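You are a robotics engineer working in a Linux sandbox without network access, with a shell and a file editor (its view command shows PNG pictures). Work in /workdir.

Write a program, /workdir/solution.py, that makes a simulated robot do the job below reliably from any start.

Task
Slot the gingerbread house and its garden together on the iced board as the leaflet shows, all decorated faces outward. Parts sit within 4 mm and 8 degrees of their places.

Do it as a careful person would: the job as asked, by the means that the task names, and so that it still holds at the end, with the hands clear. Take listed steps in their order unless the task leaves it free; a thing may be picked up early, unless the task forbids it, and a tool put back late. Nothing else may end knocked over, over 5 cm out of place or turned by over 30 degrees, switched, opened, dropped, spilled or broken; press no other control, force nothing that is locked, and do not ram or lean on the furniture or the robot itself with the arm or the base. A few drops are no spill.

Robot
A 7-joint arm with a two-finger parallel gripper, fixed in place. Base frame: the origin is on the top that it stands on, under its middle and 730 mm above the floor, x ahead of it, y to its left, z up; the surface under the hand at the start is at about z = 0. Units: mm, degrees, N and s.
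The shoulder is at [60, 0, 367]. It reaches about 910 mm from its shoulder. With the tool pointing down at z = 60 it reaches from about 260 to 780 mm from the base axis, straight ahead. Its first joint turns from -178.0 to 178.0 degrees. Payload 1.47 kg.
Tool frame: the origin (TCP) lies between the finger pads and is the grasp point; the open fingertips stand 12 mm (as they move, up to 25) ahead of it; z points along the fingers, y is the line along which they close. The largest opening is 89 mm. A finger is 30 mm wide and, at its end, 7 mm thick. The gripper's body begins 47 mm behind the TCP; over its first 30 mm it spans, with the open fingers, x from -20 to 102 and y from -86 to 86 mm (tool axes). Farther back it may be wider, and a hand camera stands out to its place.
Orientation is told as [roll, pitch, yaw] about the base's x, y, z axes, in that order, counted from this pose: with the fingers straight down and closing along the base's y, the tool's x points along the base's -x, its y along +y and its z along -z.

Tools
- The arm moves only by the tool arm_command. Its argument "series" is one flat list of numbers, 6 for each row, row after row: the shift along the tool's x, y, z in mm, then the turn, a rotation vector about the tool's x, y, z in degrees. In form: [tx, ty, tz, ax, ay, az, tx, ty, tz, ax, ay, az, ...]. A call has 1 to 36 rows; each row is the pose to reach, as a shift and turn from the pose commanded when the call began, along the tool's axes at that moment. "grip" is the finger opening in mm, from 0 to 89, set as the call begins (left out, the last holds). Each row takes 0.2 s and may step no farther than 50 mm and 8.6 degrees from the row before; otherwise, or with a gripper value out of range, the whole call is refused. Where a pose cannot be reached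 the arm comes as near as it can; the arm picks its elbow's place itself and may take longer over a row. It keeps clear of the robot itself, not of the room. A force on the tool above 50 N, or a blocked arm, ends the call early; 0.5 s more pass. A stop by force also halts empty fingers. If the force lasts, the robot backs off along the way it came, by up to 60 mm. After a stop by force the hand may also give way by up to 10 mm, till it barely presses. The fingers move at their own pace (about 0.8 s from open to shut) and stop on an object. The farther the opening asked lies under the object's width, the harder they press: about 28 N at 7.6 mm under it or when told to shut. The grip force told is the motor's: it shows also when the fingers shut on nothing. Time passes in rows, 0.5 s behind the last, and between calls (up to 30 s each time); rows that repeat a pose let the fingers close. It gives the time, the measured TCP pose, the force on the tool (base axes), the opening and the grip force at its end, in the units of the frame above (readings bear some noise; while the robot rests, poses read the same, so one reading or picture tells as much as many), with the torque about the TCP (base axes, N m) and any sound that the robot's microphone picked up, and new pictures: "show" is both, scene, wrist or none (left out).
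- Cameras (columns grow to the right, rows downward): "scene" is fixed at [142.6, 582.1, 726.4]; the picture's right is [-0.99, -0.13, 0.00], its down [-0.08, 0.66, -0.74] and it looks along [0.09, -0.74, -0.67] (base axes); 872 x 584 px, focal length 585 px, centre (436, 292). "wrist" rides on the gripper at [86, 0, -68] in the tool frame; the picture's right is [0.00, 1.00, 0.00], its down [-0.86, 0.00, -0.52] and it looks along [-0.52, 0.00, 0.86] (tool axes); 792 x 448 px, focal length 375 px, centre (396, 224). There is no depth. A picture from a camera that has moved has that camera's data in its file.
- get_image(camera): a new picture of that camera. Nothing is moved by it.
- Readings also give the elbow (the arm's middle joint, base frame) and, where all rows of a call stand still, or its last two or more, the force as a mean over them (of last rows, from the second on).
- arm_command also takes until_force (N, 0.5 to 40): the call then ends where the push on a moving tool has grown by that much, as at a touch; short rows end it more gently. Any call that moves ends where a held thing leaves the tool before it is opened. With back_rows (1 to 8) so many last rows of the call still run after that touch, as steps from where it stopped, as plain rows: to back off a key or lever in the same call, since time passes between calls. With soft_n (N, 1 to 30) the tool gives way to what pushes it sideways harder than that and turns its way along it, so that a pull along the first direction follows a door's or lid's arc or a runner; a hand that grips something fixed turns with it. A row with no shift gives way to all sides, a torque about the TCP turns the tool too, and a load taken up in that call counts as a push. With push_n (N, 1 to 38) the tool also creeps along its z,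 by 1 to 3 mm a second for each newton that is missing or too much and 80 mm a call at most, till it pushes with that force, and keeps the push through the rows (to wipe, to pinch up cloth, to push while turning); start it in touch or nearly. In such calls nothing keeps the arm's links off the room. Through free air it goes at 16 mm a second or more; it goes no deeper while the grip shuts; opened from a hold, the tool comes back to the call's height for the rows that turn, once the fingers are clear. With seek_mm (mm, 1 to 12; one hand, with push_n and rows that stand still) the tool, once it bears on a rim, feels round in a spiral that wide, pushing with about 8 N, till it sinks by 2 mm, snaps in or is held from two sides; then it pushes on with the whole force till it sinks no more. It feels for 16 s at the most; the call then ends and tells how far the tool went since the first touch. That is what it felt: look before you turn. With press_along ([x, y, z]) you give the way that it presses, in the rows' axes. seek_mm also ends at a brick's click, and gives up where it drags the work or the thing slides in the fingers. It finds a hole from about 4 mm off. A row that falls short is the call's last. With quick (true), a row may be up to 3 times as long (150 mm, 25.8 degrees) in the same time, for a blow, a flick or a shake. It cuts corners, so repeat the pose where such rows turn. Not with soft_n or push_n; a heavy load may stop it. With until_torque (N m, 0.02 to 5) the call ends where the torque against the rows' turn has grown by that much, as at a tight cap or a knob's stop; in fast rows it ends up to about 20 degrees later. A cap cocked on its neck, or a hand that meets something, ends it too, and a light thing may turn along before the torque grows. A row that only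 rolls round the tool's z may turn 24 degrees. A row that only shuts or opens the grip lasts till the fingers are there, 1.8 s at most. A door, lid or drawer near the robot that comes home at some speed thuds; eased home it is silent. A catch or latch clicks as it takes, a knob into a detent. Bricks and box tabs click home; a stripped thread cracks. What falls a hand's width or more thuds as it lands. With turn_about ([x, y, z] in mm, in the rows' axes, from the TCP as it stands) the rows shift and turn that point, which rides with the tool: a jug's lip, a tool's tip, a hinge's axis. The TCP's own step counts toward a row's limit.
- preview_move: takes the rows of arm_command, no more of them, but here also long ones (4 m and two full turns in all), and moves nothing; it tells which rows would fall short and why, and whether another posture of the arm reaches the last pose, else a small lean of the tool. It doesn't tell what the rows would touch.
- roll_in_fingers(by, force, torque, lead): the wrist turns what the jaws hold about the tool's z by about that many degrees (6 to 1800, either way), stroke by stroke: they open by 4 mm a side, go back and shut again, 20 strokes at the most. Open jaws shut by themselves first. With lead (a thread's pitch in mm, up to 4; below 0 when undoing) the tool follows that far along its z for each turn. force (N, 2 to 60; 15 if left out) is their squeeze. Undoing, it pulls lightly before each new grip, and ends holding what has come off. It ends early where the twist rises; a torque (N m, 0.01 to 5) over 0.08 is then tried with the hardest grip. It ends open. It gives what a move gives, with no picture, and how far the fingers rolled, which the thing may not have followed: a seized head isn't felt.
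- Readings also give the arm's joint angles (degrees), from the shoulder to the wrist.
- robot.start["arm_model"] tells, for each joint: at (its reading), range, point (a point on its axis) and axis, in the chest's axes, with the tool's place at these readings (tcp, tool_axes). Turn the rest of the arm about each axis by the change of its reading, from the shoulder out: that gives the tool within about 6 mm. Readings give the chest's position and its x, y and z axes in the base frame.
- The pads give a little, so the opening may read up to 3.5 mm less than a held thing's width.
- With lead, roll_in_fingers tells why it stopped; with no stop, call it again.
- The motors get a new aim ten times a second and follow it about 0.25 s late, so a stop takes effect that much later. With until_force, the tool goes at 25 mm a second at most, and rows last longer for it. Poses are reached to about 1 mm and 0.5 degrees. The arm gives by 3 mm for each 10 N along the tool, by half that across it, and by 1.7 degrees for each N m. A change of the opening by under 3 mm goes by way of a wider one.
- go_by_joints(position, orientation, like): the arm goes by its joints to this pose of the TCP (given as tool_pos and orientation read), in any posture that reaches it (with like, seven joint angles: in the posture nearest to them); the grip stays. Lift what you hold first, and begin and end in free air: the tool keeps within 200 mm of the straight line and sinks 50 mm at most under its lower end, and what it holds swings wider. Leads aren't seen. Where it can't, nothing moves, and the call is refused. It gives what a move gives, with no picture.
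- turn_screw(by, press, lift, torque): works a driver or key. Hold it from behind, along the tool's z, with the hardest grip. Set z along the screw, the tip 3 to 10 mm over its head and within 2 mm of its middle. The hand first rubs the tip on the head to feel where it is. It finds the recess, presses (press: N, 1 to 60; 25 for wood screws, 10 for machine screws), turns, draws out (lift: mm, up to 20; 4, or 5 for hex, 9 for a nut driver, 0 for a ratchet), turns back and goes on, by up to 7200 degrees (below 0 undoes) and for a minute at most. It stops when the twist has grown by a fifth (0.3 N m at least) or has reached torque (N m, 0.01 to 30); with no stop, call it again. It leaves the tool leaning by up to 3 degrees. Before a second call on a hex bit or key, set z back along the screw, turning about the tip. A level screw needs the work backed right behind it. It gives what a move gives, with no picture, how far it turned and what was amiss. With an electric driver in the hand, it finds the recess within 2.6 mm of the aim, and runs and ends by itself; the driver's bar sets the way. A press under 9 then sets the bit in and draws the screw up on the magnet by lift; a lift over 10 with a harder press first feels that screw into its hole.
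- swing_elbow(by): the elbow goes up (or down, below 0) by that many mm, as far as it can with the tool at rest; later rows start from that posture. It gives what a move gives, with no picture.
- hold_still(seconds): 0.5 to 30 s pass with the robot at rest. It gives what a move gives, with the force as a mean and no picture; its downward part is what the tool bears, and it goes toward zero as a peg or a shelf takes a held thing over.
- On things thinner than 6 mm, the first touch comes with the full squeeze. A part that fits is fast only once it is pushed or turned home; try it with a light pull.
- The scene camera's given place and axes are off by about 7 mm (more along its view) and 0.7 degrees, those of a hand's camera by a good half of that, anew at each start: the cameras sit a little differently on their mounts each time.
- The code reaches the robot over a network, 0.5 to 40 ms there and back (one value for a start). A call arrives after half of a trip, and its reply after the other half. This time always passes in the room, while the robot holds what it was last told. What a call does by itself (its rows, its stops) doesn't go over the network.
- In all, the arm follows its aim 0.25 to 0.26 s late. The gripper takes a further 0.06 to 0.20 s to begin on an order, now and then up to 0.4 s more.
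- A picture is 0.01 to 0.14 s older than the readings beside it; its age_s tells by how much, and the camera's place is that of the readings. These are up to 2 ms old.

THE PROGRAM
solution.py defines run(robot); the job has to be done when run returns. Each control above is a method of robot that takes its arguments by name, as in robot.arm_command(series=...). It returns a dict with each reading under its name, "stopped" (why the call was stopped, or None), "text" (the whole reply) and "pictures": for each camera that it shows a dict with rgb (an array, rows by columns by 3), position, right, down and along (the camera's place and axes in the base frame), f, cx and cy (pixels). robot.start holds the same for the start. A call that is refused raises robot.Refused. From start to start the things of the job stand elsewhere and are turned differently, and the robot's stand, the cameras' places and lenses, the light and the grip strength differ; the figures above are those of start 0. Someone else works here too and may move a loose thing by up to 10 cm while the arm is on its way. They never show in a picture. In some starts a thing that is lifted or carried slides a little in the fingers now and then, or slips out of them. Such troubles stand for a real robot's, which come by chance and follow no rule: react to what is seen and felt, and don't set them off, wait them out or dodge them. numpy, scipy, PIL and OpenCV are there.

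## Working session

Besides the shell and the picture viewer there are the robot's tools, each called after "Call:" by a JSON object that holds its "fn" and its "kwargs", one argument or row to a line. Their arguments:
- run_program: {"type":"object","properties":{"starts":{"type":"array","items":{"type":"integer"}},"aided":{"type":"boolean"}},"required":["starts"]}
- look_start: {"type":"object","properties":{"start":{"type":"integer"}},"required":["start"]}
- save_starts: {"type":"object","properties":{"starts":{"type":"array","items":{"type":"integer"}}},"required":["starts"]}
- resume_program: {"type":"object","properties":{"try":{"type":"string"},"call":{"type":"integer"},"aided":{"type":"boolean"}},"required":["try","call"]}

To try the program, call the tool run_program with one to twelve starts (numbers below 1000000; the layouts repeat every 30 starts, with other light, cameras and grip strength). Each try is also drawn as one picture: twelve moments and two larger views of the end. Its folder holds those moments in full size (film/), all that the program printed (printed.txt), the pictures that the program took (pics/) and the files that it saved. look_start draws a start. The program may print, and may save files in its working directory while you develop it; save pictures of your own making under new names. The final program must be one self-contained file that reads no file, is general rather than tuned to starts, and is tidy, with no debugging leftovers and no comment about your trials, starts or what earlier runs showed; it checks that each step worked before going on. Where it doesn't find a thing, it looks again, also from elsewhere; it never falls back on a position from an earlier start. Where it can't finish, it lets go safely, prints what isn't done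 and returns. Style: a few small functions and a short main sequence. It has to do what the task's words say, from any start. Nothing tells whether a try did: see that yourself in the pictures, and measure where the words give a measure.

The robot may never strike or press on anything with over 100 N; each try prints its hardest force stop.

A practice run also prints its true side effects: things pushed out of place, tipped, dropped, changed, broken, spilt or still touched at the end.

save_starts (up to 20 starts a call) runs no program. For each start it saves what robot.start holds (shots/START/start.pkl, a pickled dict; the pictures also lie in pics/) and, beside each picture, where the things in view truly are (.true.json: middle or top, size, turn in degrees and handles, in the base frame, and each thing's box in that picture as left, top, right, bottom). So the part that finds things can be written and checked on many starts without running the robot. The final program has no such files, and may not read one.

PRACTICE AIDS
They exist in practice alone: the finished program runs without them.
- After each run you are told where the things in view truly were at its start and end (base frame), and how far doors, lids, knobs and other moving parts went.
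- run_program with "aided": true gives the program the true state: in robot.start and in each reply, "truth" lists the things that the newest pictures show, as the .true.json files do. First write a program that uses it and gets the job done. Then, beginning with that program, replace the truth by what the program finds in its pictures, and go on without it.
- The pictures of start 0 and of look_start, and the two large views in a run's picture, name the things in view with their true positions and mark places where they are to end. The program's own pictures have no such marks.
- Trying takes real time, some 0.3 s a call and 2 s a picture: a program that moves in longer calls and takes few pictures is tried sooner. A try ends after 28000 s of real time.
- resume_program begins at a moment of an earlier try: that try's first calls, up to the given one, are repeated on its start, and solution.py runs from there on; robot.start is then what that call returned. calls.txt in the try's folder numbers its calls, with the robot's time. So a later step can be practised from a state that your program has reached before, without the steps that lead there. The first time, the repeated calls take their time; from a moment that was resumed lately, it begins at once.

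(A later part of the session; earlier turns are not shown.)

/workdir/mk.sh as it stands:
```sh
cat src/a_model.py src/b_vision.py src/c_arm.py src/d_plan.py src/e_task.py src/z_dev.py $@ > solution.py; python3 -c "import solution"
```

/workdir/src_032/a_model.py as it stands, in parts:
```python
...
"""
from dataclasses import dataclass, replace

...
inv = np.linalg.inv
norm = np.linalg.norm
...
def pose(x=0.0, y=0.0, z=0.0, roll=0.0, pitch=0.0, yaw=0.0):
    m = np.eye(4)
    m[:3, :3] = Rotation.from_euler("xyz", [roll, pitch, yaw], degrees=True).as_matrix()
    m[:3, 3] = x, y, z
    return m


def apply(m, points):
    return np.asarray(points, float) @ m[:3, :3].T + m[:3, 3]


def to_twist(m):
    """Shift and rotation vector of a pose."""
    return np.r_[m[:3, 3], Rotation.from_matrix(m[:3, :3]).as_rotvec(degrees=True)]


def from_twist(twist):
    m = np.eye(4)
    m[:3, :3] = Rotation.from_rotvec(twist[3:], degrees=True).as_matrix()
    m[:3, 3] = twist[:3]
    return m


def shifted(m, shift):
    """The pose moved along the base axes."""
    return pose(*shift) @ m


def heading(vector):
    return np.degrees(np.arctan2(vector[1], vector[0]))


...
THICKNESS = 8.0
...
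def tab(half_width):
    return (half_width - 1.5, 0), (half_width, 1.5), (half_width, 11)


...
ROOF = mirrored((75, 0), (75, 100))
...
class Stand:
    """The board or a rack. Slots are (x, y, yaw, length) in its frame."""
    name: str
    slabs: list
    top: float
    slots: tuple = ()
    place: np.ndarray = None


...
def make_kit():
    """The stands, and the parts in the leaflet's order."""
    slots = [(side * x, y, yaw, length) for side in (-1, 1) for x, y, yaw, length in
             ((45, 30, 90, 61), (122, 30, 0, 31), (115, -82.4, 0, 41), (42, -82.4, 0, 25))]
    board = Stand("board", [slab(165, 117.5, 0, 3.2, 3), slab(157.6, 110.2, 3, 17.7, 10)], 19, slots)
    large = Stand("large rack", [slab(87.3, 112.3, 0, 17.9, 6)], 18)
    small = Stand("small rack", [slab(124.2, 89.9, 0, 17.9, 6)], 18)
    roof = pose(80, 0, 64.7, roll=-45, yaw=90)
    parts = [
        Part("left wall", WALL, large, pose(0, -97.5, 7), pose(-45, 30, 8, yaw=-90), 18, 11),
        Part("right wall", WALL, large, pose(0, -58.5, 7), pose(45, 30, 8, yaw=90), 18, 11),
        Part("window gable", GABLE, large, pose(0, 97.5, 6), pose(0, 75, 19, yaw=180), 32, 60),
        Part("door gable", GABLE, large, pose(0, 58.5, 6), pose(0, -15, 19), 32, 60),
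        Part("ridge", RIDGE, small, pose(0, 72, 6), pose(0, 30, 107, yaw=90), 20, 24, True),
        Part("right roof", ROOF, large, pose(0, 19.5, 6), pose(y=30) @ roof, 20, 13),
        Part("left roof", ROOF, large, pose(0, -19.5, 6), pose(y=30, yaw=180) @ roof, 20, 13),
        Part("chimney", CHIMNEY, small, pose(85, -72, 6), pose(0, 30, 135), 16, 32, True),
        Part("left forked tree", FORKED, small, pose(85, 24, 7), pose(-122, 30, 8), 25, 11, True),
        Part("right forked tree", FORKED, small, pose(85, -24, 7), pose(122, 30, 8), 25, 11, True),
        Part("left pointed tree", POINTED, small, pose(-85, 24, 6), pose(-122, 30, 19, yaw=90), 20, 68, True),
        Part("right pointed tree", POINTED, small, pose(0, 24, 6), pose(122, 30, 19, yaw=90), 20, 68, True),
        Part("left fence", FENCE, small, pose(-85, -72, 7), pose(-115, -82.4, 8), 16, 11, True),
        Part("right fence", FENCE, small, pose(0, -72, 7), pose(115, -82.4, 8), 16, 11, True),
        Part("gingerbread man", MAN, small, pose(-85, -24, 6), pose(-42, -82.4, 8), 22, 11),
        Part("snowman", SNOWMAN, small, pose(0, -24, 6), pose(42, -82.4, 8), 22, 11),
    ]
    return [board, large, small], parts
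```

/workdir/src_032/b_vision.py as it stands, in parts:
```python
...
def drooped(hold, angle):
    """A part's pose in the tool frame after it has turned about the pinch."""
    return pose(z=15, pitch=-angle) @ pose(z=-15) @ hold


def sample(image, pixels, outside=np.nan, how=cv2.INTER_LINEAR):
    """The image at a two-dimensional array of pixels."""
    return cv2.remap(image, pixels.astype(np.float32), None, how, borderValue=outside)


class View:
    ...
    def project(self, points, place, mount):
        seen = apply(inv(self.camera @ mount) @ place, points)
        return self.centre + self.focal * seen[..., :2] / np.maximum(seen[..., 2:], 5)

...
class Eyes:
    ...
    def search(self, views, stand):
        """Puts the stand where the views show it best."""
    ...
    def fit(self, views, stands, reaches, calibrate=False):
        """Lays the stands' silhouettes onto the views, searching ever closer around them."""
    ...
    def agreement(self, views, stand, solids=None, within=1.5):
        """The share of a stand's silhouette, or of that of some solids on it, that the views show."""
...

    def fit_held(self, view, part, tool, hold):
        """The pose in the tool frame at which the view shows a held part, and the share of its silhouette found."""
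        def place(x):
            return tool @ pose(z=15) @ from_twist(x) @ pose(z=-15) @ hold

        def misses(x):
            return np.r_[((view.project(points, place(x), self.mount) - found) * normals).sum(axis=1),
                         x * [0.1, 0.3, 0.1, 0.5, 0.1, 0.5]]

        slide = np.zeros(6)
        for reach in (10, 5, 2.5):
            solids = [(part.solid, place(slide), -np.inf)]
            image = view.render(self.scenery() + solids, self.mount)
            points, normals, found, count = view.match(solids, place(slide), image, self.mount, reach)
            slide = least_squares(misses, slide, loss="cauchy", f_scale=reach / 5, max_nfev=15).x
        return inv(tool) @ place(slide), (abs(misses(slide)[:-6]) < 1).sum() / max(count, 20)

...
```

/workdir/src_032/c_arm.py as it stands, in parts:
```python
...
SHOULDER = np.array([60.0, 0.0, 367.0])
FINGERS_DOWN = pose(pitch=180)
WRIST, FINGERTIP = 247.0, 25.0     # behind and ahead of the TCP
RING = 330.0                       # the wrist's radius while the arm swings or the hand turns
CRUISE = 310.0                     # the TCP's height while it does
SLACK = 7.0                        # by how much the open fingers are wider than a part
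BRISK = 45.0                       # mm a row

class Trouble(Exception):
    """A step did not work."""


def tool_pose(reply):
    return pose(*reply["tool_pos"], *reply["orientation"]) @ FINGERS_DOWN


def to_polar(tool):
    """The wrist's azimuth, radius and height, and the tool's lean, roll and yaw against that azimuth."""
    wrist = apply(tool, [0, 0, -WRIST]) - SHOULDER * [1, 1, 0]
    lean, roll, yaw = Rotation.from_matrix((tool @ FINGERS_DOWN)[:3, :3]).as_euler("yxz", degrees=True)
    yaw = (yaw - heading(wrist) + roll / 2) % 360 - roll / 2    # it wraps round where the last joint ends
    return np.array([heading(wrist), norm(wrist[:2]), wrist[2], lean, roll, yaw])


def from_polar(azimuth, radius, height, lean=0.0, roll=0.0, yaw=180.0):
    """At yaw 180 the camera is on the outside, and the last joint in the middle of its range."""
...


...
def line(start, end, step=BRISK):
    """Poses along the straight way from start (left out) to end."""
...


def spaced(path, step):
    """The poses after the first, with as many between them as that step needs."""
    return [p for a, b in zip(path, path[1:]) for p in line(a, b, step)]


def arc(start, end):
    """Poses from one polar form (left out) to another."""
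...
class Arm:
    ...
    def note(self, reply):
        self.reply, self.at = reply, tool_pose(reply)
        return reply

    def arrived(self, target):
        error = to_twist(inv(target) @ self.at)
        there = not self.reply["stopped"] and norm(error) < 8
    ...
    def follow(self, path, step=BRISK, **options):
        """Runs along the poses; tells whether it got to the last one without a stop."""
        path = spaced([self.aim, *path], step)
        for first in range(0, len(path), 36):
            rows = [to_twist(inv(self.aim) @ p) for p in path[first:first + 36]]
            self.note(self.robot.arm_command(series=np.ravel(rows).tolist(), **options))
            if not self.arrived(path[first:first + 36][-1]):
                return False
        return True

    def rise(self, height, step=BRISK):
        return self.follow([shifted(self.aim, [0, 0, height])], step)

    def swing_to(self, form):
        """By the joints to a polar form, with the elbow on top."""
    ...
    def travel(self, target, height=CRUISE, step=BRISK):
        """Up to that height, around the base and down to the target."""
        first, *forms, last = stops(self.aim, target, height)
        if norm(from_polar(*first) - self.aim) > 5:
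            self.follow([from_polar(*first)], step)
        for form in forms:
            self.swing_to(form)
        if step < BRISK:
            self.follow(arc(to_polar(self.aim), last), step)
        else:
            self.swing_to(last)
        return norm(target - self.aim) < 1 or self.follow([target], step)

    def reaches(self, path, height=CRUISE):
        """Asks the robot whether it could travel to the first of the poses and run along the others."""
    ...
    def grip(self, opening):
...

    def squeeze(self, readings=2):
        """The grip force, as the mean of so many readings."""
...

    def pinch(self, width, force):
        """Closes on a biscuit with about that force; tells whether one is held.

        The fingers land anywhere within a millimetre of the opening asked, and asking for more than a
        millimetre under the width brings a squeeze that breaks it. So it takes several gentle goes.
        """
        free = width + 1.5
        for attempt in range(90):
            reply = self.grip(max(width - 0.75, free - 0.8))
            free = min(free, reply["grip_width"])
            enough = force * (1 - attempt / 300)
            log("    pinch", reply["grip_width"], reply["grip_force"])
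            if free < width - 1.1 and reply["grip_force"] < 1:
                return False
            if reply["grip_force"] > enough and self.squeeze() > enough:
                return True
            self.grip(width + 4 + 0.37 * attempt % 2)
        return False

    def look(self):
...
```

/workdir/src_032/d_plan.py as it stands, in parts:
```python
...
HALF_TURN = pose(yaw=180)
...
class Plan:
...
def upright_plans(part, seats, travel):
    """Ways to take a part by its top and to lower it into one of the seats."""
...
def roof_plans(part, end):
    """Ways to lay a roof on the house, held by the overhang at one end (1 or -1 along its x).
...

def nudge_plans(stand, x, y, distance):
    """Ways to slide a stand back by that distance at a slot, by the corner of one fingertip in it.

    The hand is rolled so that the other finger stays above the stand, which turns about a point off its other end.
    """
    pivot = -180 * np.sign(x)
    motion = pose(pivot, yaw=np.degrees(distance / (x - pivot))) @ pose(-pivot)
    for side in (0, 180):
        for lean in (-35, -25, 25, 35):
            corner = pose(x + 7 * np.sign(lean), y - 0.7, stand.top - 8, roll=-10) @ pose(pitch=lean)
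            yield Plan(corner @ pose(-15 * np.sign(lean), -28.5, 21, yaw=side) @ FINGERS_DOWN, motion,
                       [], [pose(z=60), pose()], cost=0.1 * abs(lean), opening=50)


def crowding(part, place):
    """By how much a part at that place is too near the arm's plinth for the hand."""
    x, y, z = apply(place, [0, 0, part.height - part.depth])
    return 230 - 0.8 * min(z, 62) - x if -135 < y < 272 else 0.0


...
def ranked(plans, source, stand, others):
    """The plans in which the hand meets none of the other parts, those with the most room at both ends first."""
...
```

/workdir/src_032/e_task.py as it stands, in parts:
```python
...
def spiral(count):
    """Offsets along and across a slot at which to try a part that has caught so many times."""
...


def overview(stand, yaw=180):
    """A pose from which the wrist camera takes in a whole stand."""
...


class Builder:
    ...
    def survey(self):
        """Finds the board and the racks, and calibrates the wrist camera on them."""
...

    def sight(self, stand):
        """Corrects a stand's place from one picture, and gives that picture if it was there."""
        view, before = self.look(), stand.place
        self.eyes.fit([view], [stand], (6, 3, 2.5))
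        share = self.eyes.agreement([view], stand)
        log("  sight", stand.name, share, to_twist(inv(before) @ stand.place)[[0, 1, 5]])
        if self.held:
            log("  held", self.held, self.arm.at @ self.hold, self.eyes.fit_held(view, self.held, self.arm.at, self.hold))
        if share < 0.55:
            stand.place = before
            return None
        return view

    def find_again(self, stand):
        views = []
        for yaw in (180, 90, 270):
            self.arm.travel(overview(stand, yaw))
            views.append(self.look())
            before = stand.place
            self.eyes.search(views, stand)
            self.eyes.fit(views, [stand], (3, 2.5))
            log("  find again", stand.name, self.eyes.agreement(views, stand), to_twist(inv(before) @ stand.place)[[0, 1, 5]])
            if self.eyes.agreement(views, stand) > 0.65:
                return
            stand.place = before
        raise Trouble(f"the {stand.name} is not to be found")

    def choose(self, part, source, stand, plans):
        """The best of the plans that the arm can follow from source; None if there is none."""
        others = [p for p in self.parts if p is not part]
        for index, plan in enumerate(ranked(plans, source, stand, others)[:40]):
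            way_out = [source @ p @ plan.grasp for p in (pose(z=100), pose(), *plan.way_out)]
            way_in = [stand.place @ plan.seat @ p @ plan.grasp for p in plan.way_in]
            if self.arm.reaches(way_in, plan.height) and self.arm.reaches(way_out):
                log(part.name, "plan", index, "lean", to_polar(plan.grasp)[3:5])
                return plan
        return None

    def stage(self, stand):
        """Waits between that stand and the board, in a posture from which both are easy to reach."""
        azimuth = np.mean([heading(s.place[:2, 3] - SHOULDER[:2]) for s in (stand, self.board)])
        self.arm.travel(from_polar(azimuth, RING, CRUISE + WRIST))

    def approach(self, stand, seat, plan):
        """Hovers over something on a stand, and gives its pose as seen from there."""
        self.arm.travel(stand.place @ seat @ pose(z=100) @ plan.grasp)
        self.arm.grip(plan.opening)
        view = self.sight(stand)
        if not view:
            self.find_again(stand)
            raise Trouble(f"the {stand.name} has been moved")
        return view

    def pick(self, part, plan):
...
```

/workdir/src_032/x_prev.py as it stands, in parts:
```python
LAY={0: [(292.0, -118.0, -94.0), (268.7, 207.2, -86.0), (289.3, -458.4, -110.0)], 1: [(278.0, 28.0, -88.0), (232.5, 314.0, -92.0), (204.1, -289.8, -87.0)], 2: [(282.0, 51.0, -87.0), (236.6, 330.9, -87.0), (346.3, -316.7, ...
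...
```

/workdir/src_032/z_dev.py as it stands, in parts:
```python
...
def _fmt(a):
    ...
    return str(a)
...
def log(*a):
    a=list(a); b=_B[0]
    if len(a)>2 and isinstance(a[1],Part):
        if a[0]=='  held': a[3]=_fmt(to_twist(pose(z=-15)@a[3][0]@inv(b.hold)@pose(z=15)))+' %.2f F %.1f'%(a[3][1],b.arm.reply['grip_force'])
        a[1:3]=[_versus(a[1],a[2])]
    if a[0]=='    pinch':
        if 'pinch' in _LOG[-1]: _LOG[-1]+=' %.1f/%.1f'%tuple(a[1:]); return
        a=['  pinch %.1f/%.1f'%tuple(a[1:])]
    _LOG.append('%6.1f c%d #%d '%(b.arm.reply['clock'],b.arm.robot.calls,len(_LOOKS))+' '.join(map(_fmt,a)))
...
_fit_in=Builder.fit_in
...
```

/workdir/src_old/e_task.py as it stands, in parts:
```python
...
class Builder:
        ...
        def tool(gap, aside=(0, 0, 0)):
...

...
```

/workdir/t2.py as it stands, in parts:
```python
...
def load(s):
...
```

```bash
cd /workdir && python3 - <<'E'
import re
def sub(f,a,b):
    s=open(f).read(); assert s.count(a)==1,(f,a,s.count(a)); open(f,'w').write(s.replace(a,b))
# model
sub('src/a_model.py','''    """The board or a rack. Slots are (x, y, yaw, length) in its frame."""
    name: str
    slabs: list
    top: float
    slots: tuple = ()
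''','''    """The board or a rack."""
    name: str
    slabs: list
    top: float
    handle: tuple       # it can be slid by a fingertip in a slot at this (x, y), or at (-x, y)
    slots: tuple = ()   # those that help to find it, as (x, y, yaw, length)
''')
sub('src/a_model.py','17.7, 10)], 19, slots)','17.7, 10)], 19, (122, 30), slots)')
sub('src/a_model.py','17.9, 6)], 18)\n    small','17.9, 6)], 18, (45, 97.5))\n    small')
sub('src/a_model.py','17.9, 6)], 18)\n    roof','17.9, 6)], 18, (55, 72))\n    roof')
# vision
s=open('src/b_vision.py').read()
s=s[:s.index('    def fit_held')]+'''    def shows(self, view, part):
        """Whether the view shows a part where it is thought to stand."""
        stand = part.stand
        return self.agreement([view], stand, [(part.solid, stand.place @ part.seat, stand.top)], 2.5) > 0.3

    def roof_hold(self, view, tool, holds):
        """Picks a held roof's pose in the tool frame by where its top edge ends in the view.

        From one of the poses to the next, that end moves outward by about 0.1 mm.
        """
        corner = [(76 * np.sign(inv(holds[0])[0, 3]), y, 100) for y in (-2, -1, 0, 1, 2)]
        pixels = view.project([apply(hold, corner) for hold in holds], tool, self.mount)
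        colours = np.log(sample(view.rgb, pixels, [np.nan] * 3) + 20).mean(axis=1)
        steps = np.nan_to_num(norm(colours[10:] - colours[:-10], axis=1))
        if steps.max() < 0.2:
            return holds[len(holds) // 2]
        first = np.argmax(steps >= 0.2)
        return holds[first + steps[first:first + 15].argmax() + 5]
'''
s=s.replace('pose(z=15, pitch=-angle) @ pose(z=-15) @ hold','pose(z=23, pitch=-angle) @ pose(z=-23) @ hold').replace("after it has turned about the pinch","after it has turned between the fingertips")
open('src/b_vision.py','w').write(s)
# arm
f='src/c_arm.py'
sub(f,'''class Trouble(Exception):
    """A step did not work."""
''','''class Failure(Exception):
    """The job cannot be finished."""


class Trouble(Failure):
    """A step did not work, and may be tried again."""
''')
sub(f,'''        self.reply, self.at = reply, tool_pose(reply)
''','''        self.reply, self.at = reply, tool_pose(reply)
        if "heard: crash" in reply["text"]:
            self.aim = self.at
            raise Failure("something has broken")
''')
sub(f,'''        """Up to that height, around the base and down to the target."""''','''        """Up to that height, around the base and down to the target; tells whether it got there."""''')
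sub(f,'''        for form in forms:
            self.swing_to(form)
        if step < BRISK:
            self.follow(arc(to_polar(self.aim), last), step)
        else:
            self.swing_to(last)
        return norm(target - self.aim) < 1 or self.follow([target], step)
''','''        if not all(self.swing_to(form) for form in forms):
            return False
        above = self.follow(arc(to_polar(self.aim), last), step) if step < BRISK else self.swing_to(last)
        return above and (norm(target - self.aim) < 1 or self.follow([target], step))
''')
sub(f,'''        The fingers land anywhere within a millimetre of the opening asked, and asking for more than a
        millimetre under the width brings a squeeze that breaks it. So it takes several gentle goes.
        """
        free = width + 1.5
        for attempt in range(90):
            reply = self.grip(max(width - 0.75, free - 0.8))
''','''        The fingers land anywhere within a millimetre of the opening asked, and asking for nearly a
        millimetre under the width brings a squeeze that breaks it. So it takes many gentle goes.
        """
        free = width + 1.5
        for attempt in range(100):
            reply = self.grip(max(free - 0.7, width - min(0.53 + 0.012 * attempt, 0.75)))
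''')
sub(f,"force * (1 - attempt / 300)","force * (1 - max(attempt - 15, 0) / 300)")
sub(f,'''if reply["grip_force"] > enough and self''','''if enough < reply["grip_force"] < 7 and self''')
# plans
f='src/d_plan.py'
sub(f,'''def nudge_plans(stand, x, y, distance):
    """Ways to slide a stand back by that distance at a slot, by the corner of one fingertip in it.

    The hand is rolled so that the other finger stays above the stand, which turns about a point off its other end.
    """
    pivot = -180 * np.sign(x)
    motion = pose(pivot, yaw=np.degrees(distance / (x - pivot))) @ pose(-pivot)
    for side in (0, 180):
        for lean in (-35, -25, 25, 35):
            corner = pose(x + 7 * np.sign(lean), y - 0.7, stand.top - 8, roll=-10) @ pose(pitch=lean)
            yield Plan(corner @ pose(-15 * np.sign(lean), -28.5, 21, yaw=side) @ FINGERS_DOWN, motion,
                       [], [pose(z=60), pose()], cost=0.1 * abs(lean), opening=50)
''','''def nudge_plans(stand, x, distance):
    """Ways to slide a stand back by that distance at that x, with the corner of one finger pad in a slot.

    The hand is rolled so that the other finger stays above the stand, which turns about a point off its other end.
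    """
    end = 1 if x > 0 else -1
    motion = pose(-150 * end, yaw=end * np.degrees(distance / (abs(x) + 150))) @ pose(150 * end)
    slot = pose(end * stand.handle[0], stand.handle[1] + 0.7, stand.top - 8, roll=10)
    for side in (0, 180):
        for lean in (-35, -25, 25, 35):
            corner = slot @ pose(7 * np.sign(lean), pitch=lean)
            yield Plan(corner @ pose(-15 * np.sign(lean), 28.5, 22.7, yaw=side) @ FINGERS_DOWN, motion,
                       [], [pose(z=60), pose()], cost=0.1 * abs(lean), opening=50)
''')
sub(f,"230 - 0.8","234 - 0.8")
s=open('src/e_task.py').read()
a=s.index('    def sight(self'); 
s=s[:a]+'''    def find_again(self, stand):
        views, before = [], stand.place
        for yaw in (180, 90, 270):
            self.arm.travel(overview(stand, yaw))
            views.append(self.look())
            self.eyes.search(views, stand)
            self.eyes.fit(views, [stand], (3, 2.5))
            log("  find again", stand.name, self.eyes.agreement(views, stand), to_twist(inv(before) @ stand.place)[[0, 1, 5]])
            if self.eyes.agreement(views, stand) > 0.62:
                return
            stand.place = before
        raise Trouble(f"the {stand.name} is not to be found")

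    def hover(self, stand, tool, height=CRUISE, step=BRISK):
        """Takes the tool to a pose on a stand, and corrects the stand's place by the picture that it gives."""
        arm = self.arm
        for share in (0.5, 0.35, 0.35):
            before, target = stand.place, stand.place @ tool
            near = norm(to_twist(inv(arm.at) @ target)) < 20
            if not (arm.follow([target], 10) if near else arm.travel(target, height, step)):
                raise Trouble(f"the arm did not get over the {stand.name}")
            view = self.look()
            self.eyes.fit([view], [stand], (6, 3, 2.5))
            log("  sight", stand.name, self.eyes.agreement([view], stand), to_twist(inv(before) @ stand.place)[[0, 1, 5]])
            if self.eyes.agreement([view], stand) > share:
                return view
            stand.place = before
            self.find_again(stand)
        raise Trouble(f"the {stand.name} is not seen from above")

    def stage(self, stand):
        """Waits between that stand and the board, in a posture from which both are easy to reach."""
        azimuth = np.mean([heading(s.place[:2, 3] - SHOULDER[:2]) for s in (stand, self.board)])
        self.arm.travel(from_polar(azimuth, RING, CRUISE + WRIST))

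    def choose(self, thing, source, stand, plans):
        """The best of the plans that the arm can follow from source, with a little to spare; or None."""
        others = [p for p in self.parts if p is not thing]
        for index, plan in enumerate(ranked(plans, source, stand, others)[:40]):
            way_out = [pose(-3) @ source @ p @ plan.grasp for p in (pose(z=100), pose(), *plan.way_out)]
            way_in = [pose(-3) @ stand.place @ plan.seat @ p @ plan.grasp for p in plan.way_in]
            way_in += [way_in[-1] @ pose(z=-50)] * plan.hooked
            if self.arm.reaches(way_in, plan.height) and self.arm.reaches(way_out):
                log(thing.name, "plan", index, "lean", to_polar(plan.grasp)[3:5])
                return plan
        return None

    def pick(self, part, plan):
        arm, stand = self.arm, part.stand
        arm.grip(plan.opening)
        self.hover(stand, part.seat @ pose(z=100) @ plan.grasp)
        source = stand.place @ part.seat
        log("  there", part, source)
        target = source @ plan.grasp
        arm.follow([shifted(target, [0, 0, 70])])
        if not arm.follow([target], 5, until_force=3.5):
            raise Trouble(f"the fingers met something above the {part.name}")
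        if norm(arm.at - target) > 1.8:
            arm.follow([target])
        if not arm.pinch(THICKNESS, plan.force):
            raise Trouble(f"the fingers get no hold of the {part.name}")
        log("  grasp", to_twist(inv(target) @ arm.at), arm.reply["grip_force"])
        in_plane = to_twist(inv(arm.at) @ target) * [1, 0, 1, 0, 1, 0]
        self.held, self.hold = part, from_twist(in_plane) @ inv(plan.grasp)
        self.way_back = stand, replace(plan, seat=part.seat, hooked=False,
                                       way_in=[pose(z=50) @ plan.way_out[-1], *plan.way_out[::-1], pose()])
        part.stand = None
        if plan.hooked:
            shifts = np.arange(-3.5, 3.5, 0.1) * np.sign(plan.grasp[0, 3])
            self.hold = self.eyes.roof_hold(arm.look(), arm.at, [self.hold @ pose(shift) for shift in shifts])
            log("  shift", part, arm.at @ self.hold)
        arm.follow([source @ p @ inv(self.hold) for p in plan.way_out], 5)

    def feel_in(self, tools, across):
        """Slides the held part home along these poses of the tool, or comes back to the first.

        The pinch is too light to force a chamfer, so where the part catches, it backs off and tries again
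        a little to one side, along the two axes given.
        """
        arm, tools = self.arm, spaced(tools, 0.7)
        first = deepest = caught = 0
        centre = np.zeros(3)
        while caught < 25 and "blocked" not in (arm.reply["stopped"] or ""):
            offset = centre + across @ spiral(caught)
            path = [shifted(tool, offset) for tool in tools]
            arm.follow([path[first]], 5, until_force=3)
            arm.follow(path[first + 1:], until_force=2)
            reached = arm.nearest(path)
            log("  feel", offset @ across, reached, len(path))
            if reached >= len(path) - 5:
                return True
            if reached > deepest + 5:
                deepest, centre, caught = reached, offset, 0
            first, caught = max(reached - 5, 0), caught + 1
            arm.follow([path[first]])
        arm.follow(path[first::-1])
        return False

    def hook(self, tools):
        """Gets a roof's far hole over its tab. A roof that rests on top of the tab prises at the fingers."""
        arm = self.arm
        arm.follow(tools[:1], 5, until_force=3)
        free = arm.squeeze(3)
        caught = arm.follow(tools[1:], 1.2, until_force=3) and arm.squeeze(3) < free + 0.8
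        self.look(); log("  hook", self.held, arm.at @ self.hold, caught, free, arm.reply["grip_force"])
        return caught

    def try_seat(self, stand, plan, along):
        """One go at seating the held part, so far along its slot, begun with a look from above."""
        arm, part, seat = self.arm, self.held, plan.seat @ pose(along)
        view = self.hover(stand, seat @ plan.way_in[0] @ inv(self.hold), plan.height, plan.step)
        log("  held", part, arm.at @ self.hold, arm.reply["grip_force"])
        if arm.squeeze() < 1:
            self.held, part.stand = None, self.way_back[0]
            raise Trouble(f"the {part.name} slipped out of the fingers")
        if plan.hooked:
            self.hold = self.eyes.roof_hold(view, arm.at, [drooped(self.hold, a) for a in np.arange(25, -25, -0.1)])
            log("  droop", part, arm.at @ self.hold, to_twist(self.hold @ plan.grasp)[4])
        # A roof is aimed a little high: its far corner meets the ridge, which guides it down to its place.
        place, hold = stand.place @ seat, drooped(self.hold, 2.2 * plan.hooked)
        tools = [place @ p @ inv(hold) for p in plan.way_in]
        if plan.hooked:
            seated = self.hook(tools[1:4]) and self.feel_in(tools[4:], place[:3, [2, 0]])
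        else:
            seated = self.feel_in(tools[1:], place[:3, :2])
        if not seated:
            way = spaced(tools, 4)
            arm.follow(way[arm.nearest(way)::-1])
        return seated

    def insert(self, stand, plan):
        arm, part = self.arm, self.held
        alongs = (0, 1.6, -1.6, 0, 3, -3) if plan.hooked else (0, 0, 4.5, -4.5, 9, -9)
        if not any(self.try_seat(stand, plan, along) for along in alongs):
            raise Trouble(f"the {part.name} does not go in")
        arm.grip(THICKNESS + SLACK - 2)
        part.stand, part.seat, self.held = stand, plan.seat, None
        if plan.hooked:
            arm.follow([arm.aim @ pose(z=-56)], 5, until_force=4)
        arm.rise(40, 10)
        arm.rise(60)
        self.confirm(part)

    def confirm(self, part):
        """Checks that a part is seen where it was put, if need be from elsewhere too."""
        for yaw in (180, 90, 270, None):
            seen = self.eyes.shows(self.look(), part)
            log("  placed", part, part.stand.place @ part.seat, seen)
            if seen:
                return
            if yaw:
                self.find_again(part.stand) if yaw == 180 else self.arm.travel(overview(part.stand, yaw))
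        part.stand = None
        raise Failure(f"the {part.name} is not seen where it was put")

    def nudge(self, stand, x, distance):
        """Slides a stand away from the arm, by about that distance at that x."""
        arm = self.arm
        self.stage(stand)
        plan = self.choose(stand, stand.place, stand, nudge_plans(stand, x, distance))
        if not plan:
            raise Trouble(f"the {stand.name} is too near the arm, and cannot be slid back")
        arm.grip(plan.opening)
        self.hover(stand, pose(z=100) @ plan.grasp)
        along_finger = [pose(0, -0.18 * z, z) for z in (13, 0)]
        if self.feel_in([stand.place @ p @ plan.grasp for p in along_finger], stand.place[:3, :2]):
            grasp = inv(stand.place) @ arm.aim
            arm.follow([stand.place @ plan.seat @ pose(y=2) @ grasp], 2, until_force=20)
            log("  pushed", distance, arm.reply["contact_force"], arm.reply["grip_width"], arm.reply["grip_force"])
            stand.place = arm.at @ inv(grasp) @ pose(y=-2)
            arm.follow([stand.place @ p @ grasp for p in along_finger[::-1]], 2)
        arm.rise(80)
        self.find_again(stand)

    def make_room(self, parts):
        """Slides the board back till the hand fits between the arm's plinth and these parts' places."""
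        for _ in range(6):
            lack, x = max((crowding(part, self.board.place @ part.goal), part.goal[0, 3]) for part in parts)
            log("room", lack, x)
            if lack <= 0:
                return
            self.nudge(self.board, x, lack + 4)
        raise Trouble("the board stays too near the arm")

    def roof_plan(self, roof):
        """A plan for a roof, which is first stood the other way round in its rack where the arm needs that."""
        rack = roof.stand
        seats = [roof.seat] + [pose(0, y, 6, yaw=yaw) for y in (19.5, roof.seat[1, 3]) for yaw in (180, 0)]
        self.stage(rack)
        for end in (1, -1):    # the end toward the board first: nothing unknown stands there
            for seat in seats:
                plan = self.choose(roof, rack.place @ seat, self.board, roof_plans(roof, end * round(seat[0, 0])))
                if plan and seat is roof.seat:
                    return plan
                detour = plan and self.choose(roof, rack.place @ roof.seat, rack, upright_plans(roof, [seat], 12))
                if detour:
                    self.pick(roof, detour)
                    self.insert(rack, detour)
                    return plan
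        raise Trouble(f"the arm does not reach the {roof.name} and its place")

    def upright_plan(self, part):
        """A plan for any other part, whose rack is first slid back where the arm needs that."""
        rack, seats = part.stand, [part.goal] + [part.goal @ HALF_TURN] * part.two_faced
        for _ in range(4):
            self.stage(rack)
            source = rack.place @ part.seat
            plan = self.choose(part, source, self.board, upright_plans(part, seats, part.travel))
            if plan:
                return plan
            self.nudge(rack, part.seat[0, 3], max(crowding(part, source), 8) + 4)
        raise Trouble(f"the arm does not reach the {part.name} and its place")

    def fit_in(self, part):
        plan = self.roof_plan(part) if part.outline is ROOF else self.upright_plan(part)
        self.pick(part, plan)
        self.insert(self.board, plan)

    def let_go(self):
        """Frees the hand: a held part goes back into its rack."""
        if self.held:
            self.insert(*self.way_back)
        else:
            self.arm.grip(max(THICKNESS + SLACK, self.arm.reply["grip_width"]))
            self.arm.rise(80, 10)

    def persist(self, step, *arguments):
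        """Does a step; where it goes wrong, frees the hand and does it again."""
        for _ in range(2):
            try:
                return step(*arguments)
            except Trouble as trouble:
                print(f"Trying again: {trouble}")
                self.let_go()
        return step(*arguments)


def run(robot):
    builder = Builder(robot)
    house, garden, front = builder.parts[:8], builder.parts[8:], builder.parts[12:]
    try:
        builder.survey()
        for part in house:
            builder.persist(builder.fit_in, part)
        builder.persist(builder.make_room, front)
        for part in garden:
            builder.persist(builder.fit_in, part)
        builder.find_again(builder.board)
    except Failure as failure:
        print(f"Not finished: {failure}.")
        with suppress(Failure):
            builder.let_go()
    for part in builder.parts:
        if part.stand is not builder.board:
            print(f"Not done: the {part.name}")
'''
open('src/e_task.py','w').write(s)
sub('src/a_model.py','from dataclasses','from contextlib import suppress\nfrom dataclasses')
f='src/c_arm.py'
sub(f,'''    """The poses after the first, with as many between them as that step needs."""
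    return [p for a, b in zip(path, path[1:]) for p in line(a, b, step)]''','''    """The poses, with as many between them as that step needs."""
    return path[:1] + [p for a, b in zip(path, path[1:]) for p in line(a, b, step)]''')
sub(f,"path = spaced([self.aim, *path], step)\n","path = spaced([self.aim, *path], step)[1:]\n")
sub(f,'''    def rise(self''','''    def nearest(self, path):
        """The index of the pose that is nearest to the tool."""
        return int(np.argmin([norm(to_twist(inv(self.at) @ p)) for p in path]))

    def rise(self''')
sub('src/z_dev.py','''        if a[0]=='  held': a[3]=_fmt(to_twist(pose(z=-15)@a[3][0]@inv(b.hold)@pose(z=15)))+' %.2f F %.1f'%(a[3][1],b.arm.reply['grip_force'])\n''','')
E
sh mk.sh; grep -n "text" start0/pics/*.json | head -2; python3 -c "
import pickle,glob; d=pickle.load(open(glob.glob('shots/*/start.pkl')[0],'rb')); print(d.keys()); print(d.get('text'))"
```

```text
dict_keys(['stopped', 'text', 'clock', 'tool_pos', 'orientation', 'contact_force', 'ft_torque', 'grip_width', 'grip_force', 'joint angles', 'elbow', 'chest position', 'chest axes', 'pictures', 'arm_model'])
clock: 0.0
tool_pos: [448.9, -113.4, 282.9]
orientation: [0.0, 0.0, 0.1]
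contact_force: [-0.6, -0.2, -1.3]
ft_torque: [-0.01, -0.02, 0.0]
grip_width: 89.0
grip_force: 0.0
joint angles: [-105.2, -53.8, 73.1, 130.2, 52.1, 78.3, 123.0]
elbow: [170.6, 205.3, 552.4]
chest position: [-0.1, 0.1, 367.0]
chest axes: [[1.0, 0.0, 0.0], [0.0, 1.0, 0.0], [0.0, 0.0, 1.0]]
```

```bash
cd /workdir && python3 - <<'E'
def sub(f,a,b):
    s=open(f).read(); assert s.count(a)==1,(f,a,s.count(a)); open(f,'w').write(s.replace(a,b))
f='src/e_task.py'
sub(f,''' and "blocked" not in (arm.reply["stopped"] or ""):''',':')
sub(f,'''        for yaw in (180, 90, 270, None):
            seen = self.eyes.shows(self.look(), part)
            log("  placed", part, part.stand.place @ part.seat, seen)
            if seen:
                return
            if yaw:
                self.find_again(part.stand) if yaw == 180 else self.arm.travel(overview(part.stand, yaw))
''','''        for yaw in (None, 180, 90, 270):
            if yaw:
                self.arm.travel(overview(part.stand, yaw))
            view = self.look()
            log("  placed", part, part.stand.place @ part.seat, self.eyes.shows(view, part))
            if self.eyes.shows(view, part):
                return
''')
E
head -1 src/x_prev.py > src/x_prev3.py; cat >> src/x_prev3.py <<'E'

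def _run(robot):
    b0=Builder(robot); arm=b0.arm
    arm.travel(from_polar(to_polar(arm.at)[0], RING, 647), 400); arm.grip(15)
    chunk=sorted(LAY,key=lambda s:min(norm(np.array(LAY[s][0][:2])-t['centre'][:2]) for t in robot.start['truth'] if t['name']=='iced board'))[0]%3
    for s in [s for s in LAY if s%3==chunk]:
        b=Builder(robot); b.arm=arm; out=['%2d'%s]
        for st,p in zip(b.stands,LAY[s]): st.place=pose(p[0],p[1],yaw=p[2])
        first=[st.place for st in b.stands]
        ln=lambda plan:to_polar(plan.grasp)[3]*(1 if plan.grasp[1,1]>0 else -1)
        def pick(part,plan):
            b.held=part
            if plan.hooked: out.append('R'+('' if (part.seat@plan.grasp)[0,3]>0 else '(outer)'))
            elif abs(ln(plan))>12 or part.outline is ROOF: out.append('%s%d'%(part.name.split()[-1][:2],ln(plan)))
        def insert(stand,plan): b.held.stand,b.held.seat=stand,plan.seat; b.held=None
        b.pick,b.insert=pick,insert
        last=[None]; stage=b.stage
        def st(stand):
            if stand is not last[0]: stage(stand)
            last[0]=stand
        b.stage=st
        def nudge(stand,x,distance):
            b.stage(stand); plan=b.choose(stand, stand.place, stand, nudge_plans(stand,x,distance))
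            if not plan: out.append('NONUDGE'); raise Trouble()
            out.append('[%s%+d %d%s]'%(stand.name[0],np.copysign(distance,x-.1),ln(plan),'+' if plan.grasp[1,1]>0 else '-')); stand.place=stand.place@plan.seat
        b.nudge=nudge
        for k,part in enumerate(b.parts):
            if k==8:
                with suppress(Trouble): b.make_room(b.parts[12:])
            try: _fit_in(b,part)
            except Trouble: out.append('XX'+part.name); part.stand,part.seat=b.board,part.goal
        print(' '.join(out),'| moved',[int(norm((a-st.place)[:2,3])) for a,st in zip(first,b.stands)])
E
sh mk.sh src/x_prev3.py
```

```text
(no output)
```

Call:
{"fn": "run_program", "kwargs": {
  "starts": [0,1,2],
  "aided": true
}}

```text
start 0: the program ran to its end; ended at 224 s after 663 calls; force stops 0; side effects: none; picture: runs/035_start0/film.png
truly, at the start (base frame, mm): iced board middle [292.0, -118.0, 10.0], turned -94.0 degrees; ridge biscuit middle [357.0, -483.0, 36.0], turned -110.0 degrees; door gable middle [327.0, 212.0, 63.0], turned -86.0 degrees; window gable middle [366.0, 214.0, 63.0], turned -86.0 degrees; chimney biscuit middle [192.0, -513.0, 36.0], turned -110.0 degrees; gingerbread man middle [296.0, -371.0, 44.0], turned -110.0 degrees; snowman biscuit middle [267.0, -450.0, 45.0], turned -110.0 degrees; wall biscuit middle [171.0, 201.0, 43.0], turned -86.0 degrees; roof biscuit middle [249.0, 206.0, 56.0], turned -86.0 degrees; forked tree biscuit middle [237.0, -530.0, 47.0], turned -110.0 degrees; pointed tree biscuit middle [341.0, -387.0, 51.0], turned -110.0 degrees; fence biscuit middle [251.0, -354.0, 30.0], turned -110.0 degrees; wall biscuit middle [210.0, 204.0, 43.0], turned -86.0 degrees; roof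 biscuit middle [288.0, 209.0, 56.0], turned -86.0 degrees; forked tree biscuit middle [282.0, -547.0, 47.0], turned -110.0 degrees; pointed tree biscuit middle [312.0, -467.0, 51.0], turned -110.0 degrees
truly, at the end (base frame, mm): iced board middle [292.0, -118.0, 10.0], turned -94.0 degrees; ridge biscuit middle [357.0, -483.0, 36.0], turned -110.0 degrees; door gable middle [327.0, 212.0, 63.0], turned -86.0 degrees; window gable middle [366.0, 214.0, 63.0], turned -86.0 degrees; chimney biscuit middle [192.0, -513.0, 36.0], turned -110.0 degrees; gingerbread man middle [296.0, -371.0, 44.0], turned -110.0 degrees; snowman biscuit middle [267.0, -450.0, 45.0], turned -110.0 degrees; wall biscuit middle [171.0, 201.0, 43.0], turned -86.0 degrees; roof biscuit middle [249.0, 206.0, 56.0], turned -86.0 degrees; forked tree biscuit middle [237.0, -530.0, 47.0], turned -110.0 degrees; pointed tree biscuit middle [341.0, -387.0, 51.0], turned -110.0 degrees; fence biscuit middle [251.0, -354.0, 30.0], turned -110.0 degrees; wall biscuit middle [210.0, 204.0, 43.0], turned -86.0 degrees; roof biscuit middle [288.0, 209.0, 56.0], turned -86.0 degrees; forked tree biscuit middle [282.0, -547.0, 47.0], turned -110.0 degrees; pointed tree biscuit middle [312.0, -467.0, 51.0], turned -110.0 degrees
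 0 ri14 R ro0 R fe34 ma-44 | moved [0, 0, 0]
 3 ri15 R ro0 R [b+26 24+] fe-24 ma-15 sn40 | moved [14, 0, 0]
 6 ri19 R ro-10 R [b+34 34+] fe-14 fe19 | moved [19, 0, 0]
 9 wa24 wa14 ri19 R ro14 R | moved [0, 0, 0]
12 ri19 R ro-10 R [b+20 24+] fe-19 fe14 | moved [11, 0, 0]
15 ri19 R ro0 R [s-53 -25+] fe19 fe39 sn49 | moved [0, 0, 34]
18 ga19 ri15 R ro0 R [b-21 -25+] fe-19 fe-19 ma-34 sn20 | moved [12, 0, 0]
21 ri19 R ro0 R [b-34 -25+] fe-39 ma-44 | moved [19, 0, 0]
24 ri19 R R [b+15 24+] fe-14 fe19 | moved [8, 0, 0]
27 ga-19 ri15 R ro0 R [b+17 24+] fe-14 fe-19 ma-25 sn25 | moved [10, 0, 0]
cpu 53 clock 221.6 last:  221.6 c663 #0 snowman plan 0 lean [-25.00 0.00]

start 1: the program ran to its end; ended at 240 s after 805 calls; force stops 0; side effects: none; picture: runs/035_start1/film.png
truly, at the start (base frame, mm): iced board middle [278.0, 28.0, 10.0], turned -88.0 degrees; ridge biscuit middle [276.0, -286.0, 36.0], turned -87.0 degrees; door gable middle [291.0, 312.0, 63.0], turned -92.0 degrees; chimney biscuit middle [137.0, -380.0, 36.0], turned -87.0 degrees; gingerbread man middle [175.0, -207.0, 44.0], turned -87.0 degrees; snowman biscuit middle [180.0, -292.0, 45.0], turned -87.0 degrees; wall biscuit middle [135.0, 317.0, 43.0], turned -92.0 degrees; roof biscuit middle [213.0, 314.0, 56.0], turned -92.0 degrees; forked tree biscuit middle [185.0, -377.0, 47.0], turned -87.0 degrees; pointed tree biscuit middle [223.0, -204.0, 51.0], turned -87.0 degrees; fence biscuit middle [127.0, -210.0, 30.0], turned -87.0 degrees; wall biscuit middle [174.0, 316.0, 43.0], turned -92.0 degrees; roof biscuit middle [252.0, 313.0, 56.0], turned -92.0 degrees; forked tree biscuit middle [233.0, -374.0, 47.0], turned -87.0 degrees; pointed tree biscuit middle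 [228.0, -289.0, 51.0], turned -87.0 degrees; fence biscuit middle [132.0, -295.0, 30.0], turned -87.0 degrees
truly, at the end (base frame, mm): iced board middle [278.0, 28.0, 10.0], turned -88.0 degrees; ridge biscuit middle [276.0, -286.0, 36.0], turned -87.0 degrees; door gable middle [291.0, 312.0, 63.0], turned -92.0 degrees; window gable middle [330.0, 310.0, 63.0], turned -92.0 degrees; chimney biscuit middle [137.0, -380.0, 36.0], turned -87.0 degrees; gingerbread man middle [175.0, -207.0, 44.0], turned -87.0 degrees; snowman biscuit middle [180.0, -292.0, 45.0], turned -87.0 degrees; wall biscuit middle [135.0, 317.0, 43.0], turned -92.0 degrees; roof biscuit middle [213.0, 314.0, 56.0], turned -92.0 degrees; forked tree biscuit middle [185.0, -377.0, 47.0], turned -87.0 degrees; pointed tree biscuit middle [223.0, -204.0, 51.0], turned -87.0 degrees; fence biscuit middle [127.0, -210.0, 30.0], turned -87.0 degrees; wall biscuit middle [174.0, 316.0, 43.0], turned -92.0 degrees; roof biscuit middle [252.0, 313.0, 56.0], turned -92.0 degrees; forked tree biscuit middle [233.0, -374.0, 47.0], turned -87.0 degrees; pointed tree biscuit middle [228.0, -289.0, 51.0], turned -87.0 degrees
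 1 ga-19 ri15 R ro0 R [b-15 -25+] [b+5 24+] fe-14 sn35 | moved [12, 0, 0]
 4 ri19 R ro-10 R [b+37 34+] [b-7 -25+] fe-14 fe19 | moved [27, 0, 0]
 7 ri19 R ro0 R [b+43 24+] [s-50 24+] fe24 fe19 ma-39 | moved [24, 0, 31]
10 wa-19 ga14 ri15 R ro0 R [b-35 -25+] fe-24 fe-19 ma-34 sn20 | moved [20, 0, 0]
13 ga24 ga19 ri19 ro0 R R fe-35 [s-30 24+] fe24 | moved [0, 0, 30]
16 ri15 R ro-10 R fe20 sn34 | moved [0, 0, 0]
19 ri19 R ro-10 R fe-34 ma-34 | moved [0, 0, 0]
22 ri15 R ro-10 R [b-25 -25+] [b+14 24+] fe30 [s-12 25-] [s-12 25-] [s-12 24+] sn49 | moved [22, 0, 22]
25 ga24 ri15 R ro0 R [b-38 -25+] [b+13 24+] fe-19 ma-15 sn30 | moved [29, 0, 0]
28 ri15 ro-10 R(outer) R(outer) fe-14 fe-19 ma-34 sn20 | moved [0, 0, 0]
cpu 61 clock 235.9 last:  235.9 c805 #0 snowman plan 0 lean [-20.00 0.00]

start 2: the program ran to its end; ended at 244 s after 595 calls; force stops 0; side effects: none; picture: runs/035_start2/film.png
truly, at the start (base frame, mm): iced board middle [282.0, 51.0, 10.0], turned -87.0 degrees; ridge biscuit middle [417.0, -303.0, 36.0], turned -79.0 degrees; door gable middle [296.0, 334.0, 63.0], turned -87.0 degrees; window gable middle [334.0, 336.0, 63.0], turned -87.0 degrees; chimney biscuit middle [291.0, -413.0, 36.0], turned -79.0 degrees; gingerbread man middle [307.0, -237.0, 44.0], turned -79.0 degrees; snowman biscuit middle [323.0, -320.0, 45.0], turned -79.0 degrees; wall biscuit middle [140.0, 326.0, 43.0], turned -87.0 degrees; roof biscuit middle [218.0, 330.0, 56.0], turned -87.0 degrees; forked tree biscuit middle [339.0, -404.0, 47.0], turned -79.0 degrees; pointed tree biscuit middle [354.0, -228.0, 51.0], turned -79.0 degrees; fence biscuit middle [260.0, -246.0, 30.0], turned -79.0 degrees; wall biscuit middle [179.0, 328.0, 43.0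], turned -87.0 degrees; roof biscuit middle [257.0, 332.0, 56.0], turned -87.0 degrees; forked tree biscuit middle [386.0, -395.0, 47.0], turned -79.0 degrees; pointed tree biscuit middle [370.0, -312.0, 51.0], turned -79.0 degrees
truly, at the end (base frame, mm): iced board middle [282.0, 51.0, 10.0], turned -87.0 degrees; ridge biscuit middle [417.0, -303.0, 36.0], turned -79.0 degrees; door gable middle [296.0, 334.0, 63.0], turned -87.0 degrees; window gable middle [334.0, 336.0, 63.0], turned -87.0 degrees; chimney biscuit middle [291.0, -413.0, 36.0], turned -79.0 degrees; gingerbread man middle [307.0, -237.0, 44.0], turned -79.0 degrees; snowman biscuit middle [323.0, -320.0, 45.0], turned -79.0 degrees; wall biscuit middle [140.0, 326.0, 43.0], turned -87.0 degrees; roof biscuit middle [218.0, 330.0, 56.0], turned -87.0 degrees; forked tree biscuit middle [339.0, -404.0, 47.0], turned -79.0 degrees; pointed tree biscuit middle [354.0, -228.0, 51.0], turned -79.0 degrees; fence biscuit middle [260.0, -246.0, 30.0], turned -79.0 degrees; wall biscuit middle [179.0, 328.0, 43.0], turned -87.0 degrees; roof biscuit middle [257.0, 332.0, 56.0], turned -87.0 degrees; forked tree biscuit middle [386.0, -395.0, 47.0], turned -79.0 degrees; pointed tree biscuit middle [370.0, -312.0, 51.0], turned -79.0 degrees
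 2 ri15 R ro0 R [b-13 -25+] fe-24 ma-34 sn39 | moved [7, 0, 0]
 5 ga-14 ri15 R ro0 R [b+42 24+] fe-19 ma-15 sn35 | moved [24, 0, 0]
 8 ri19 R R [b+23 24+] fe34 fe19 ma-15 | moved [13, 0, 0]
11 ga29 ri15 R ro-5 R [b-32 -25+] fe25 sn40 | moved [18, 0, 0]
14 ri19 R ro-10 R [b+50 24+] [b-7 -25+] fe-24 fe19 | moved [34, 0, 0]
17 ri19 R R fe14 | moved [0, 0, 0]
20 ri19 R ro-10 R [b+24 24+] [b-10 -25+] fe-19 | moved [22, 0, 0]
23 ga14 ri15 R ro0 R [b-7 -25+] fe-24 fe-19 ma-44 sn20 | moved [4, 0, 0]
26 wa-24 ri-19 R R | moved [0, 0, 0]
29 ri19 R ro0 R fe24 [s-12 24+] [s-12 24+] | moved [0, 0, 15]
cpu 51 clock 234.9 last:  234.9 c595 #0 snowman plan 0 lean [-10.00 0.00]
```

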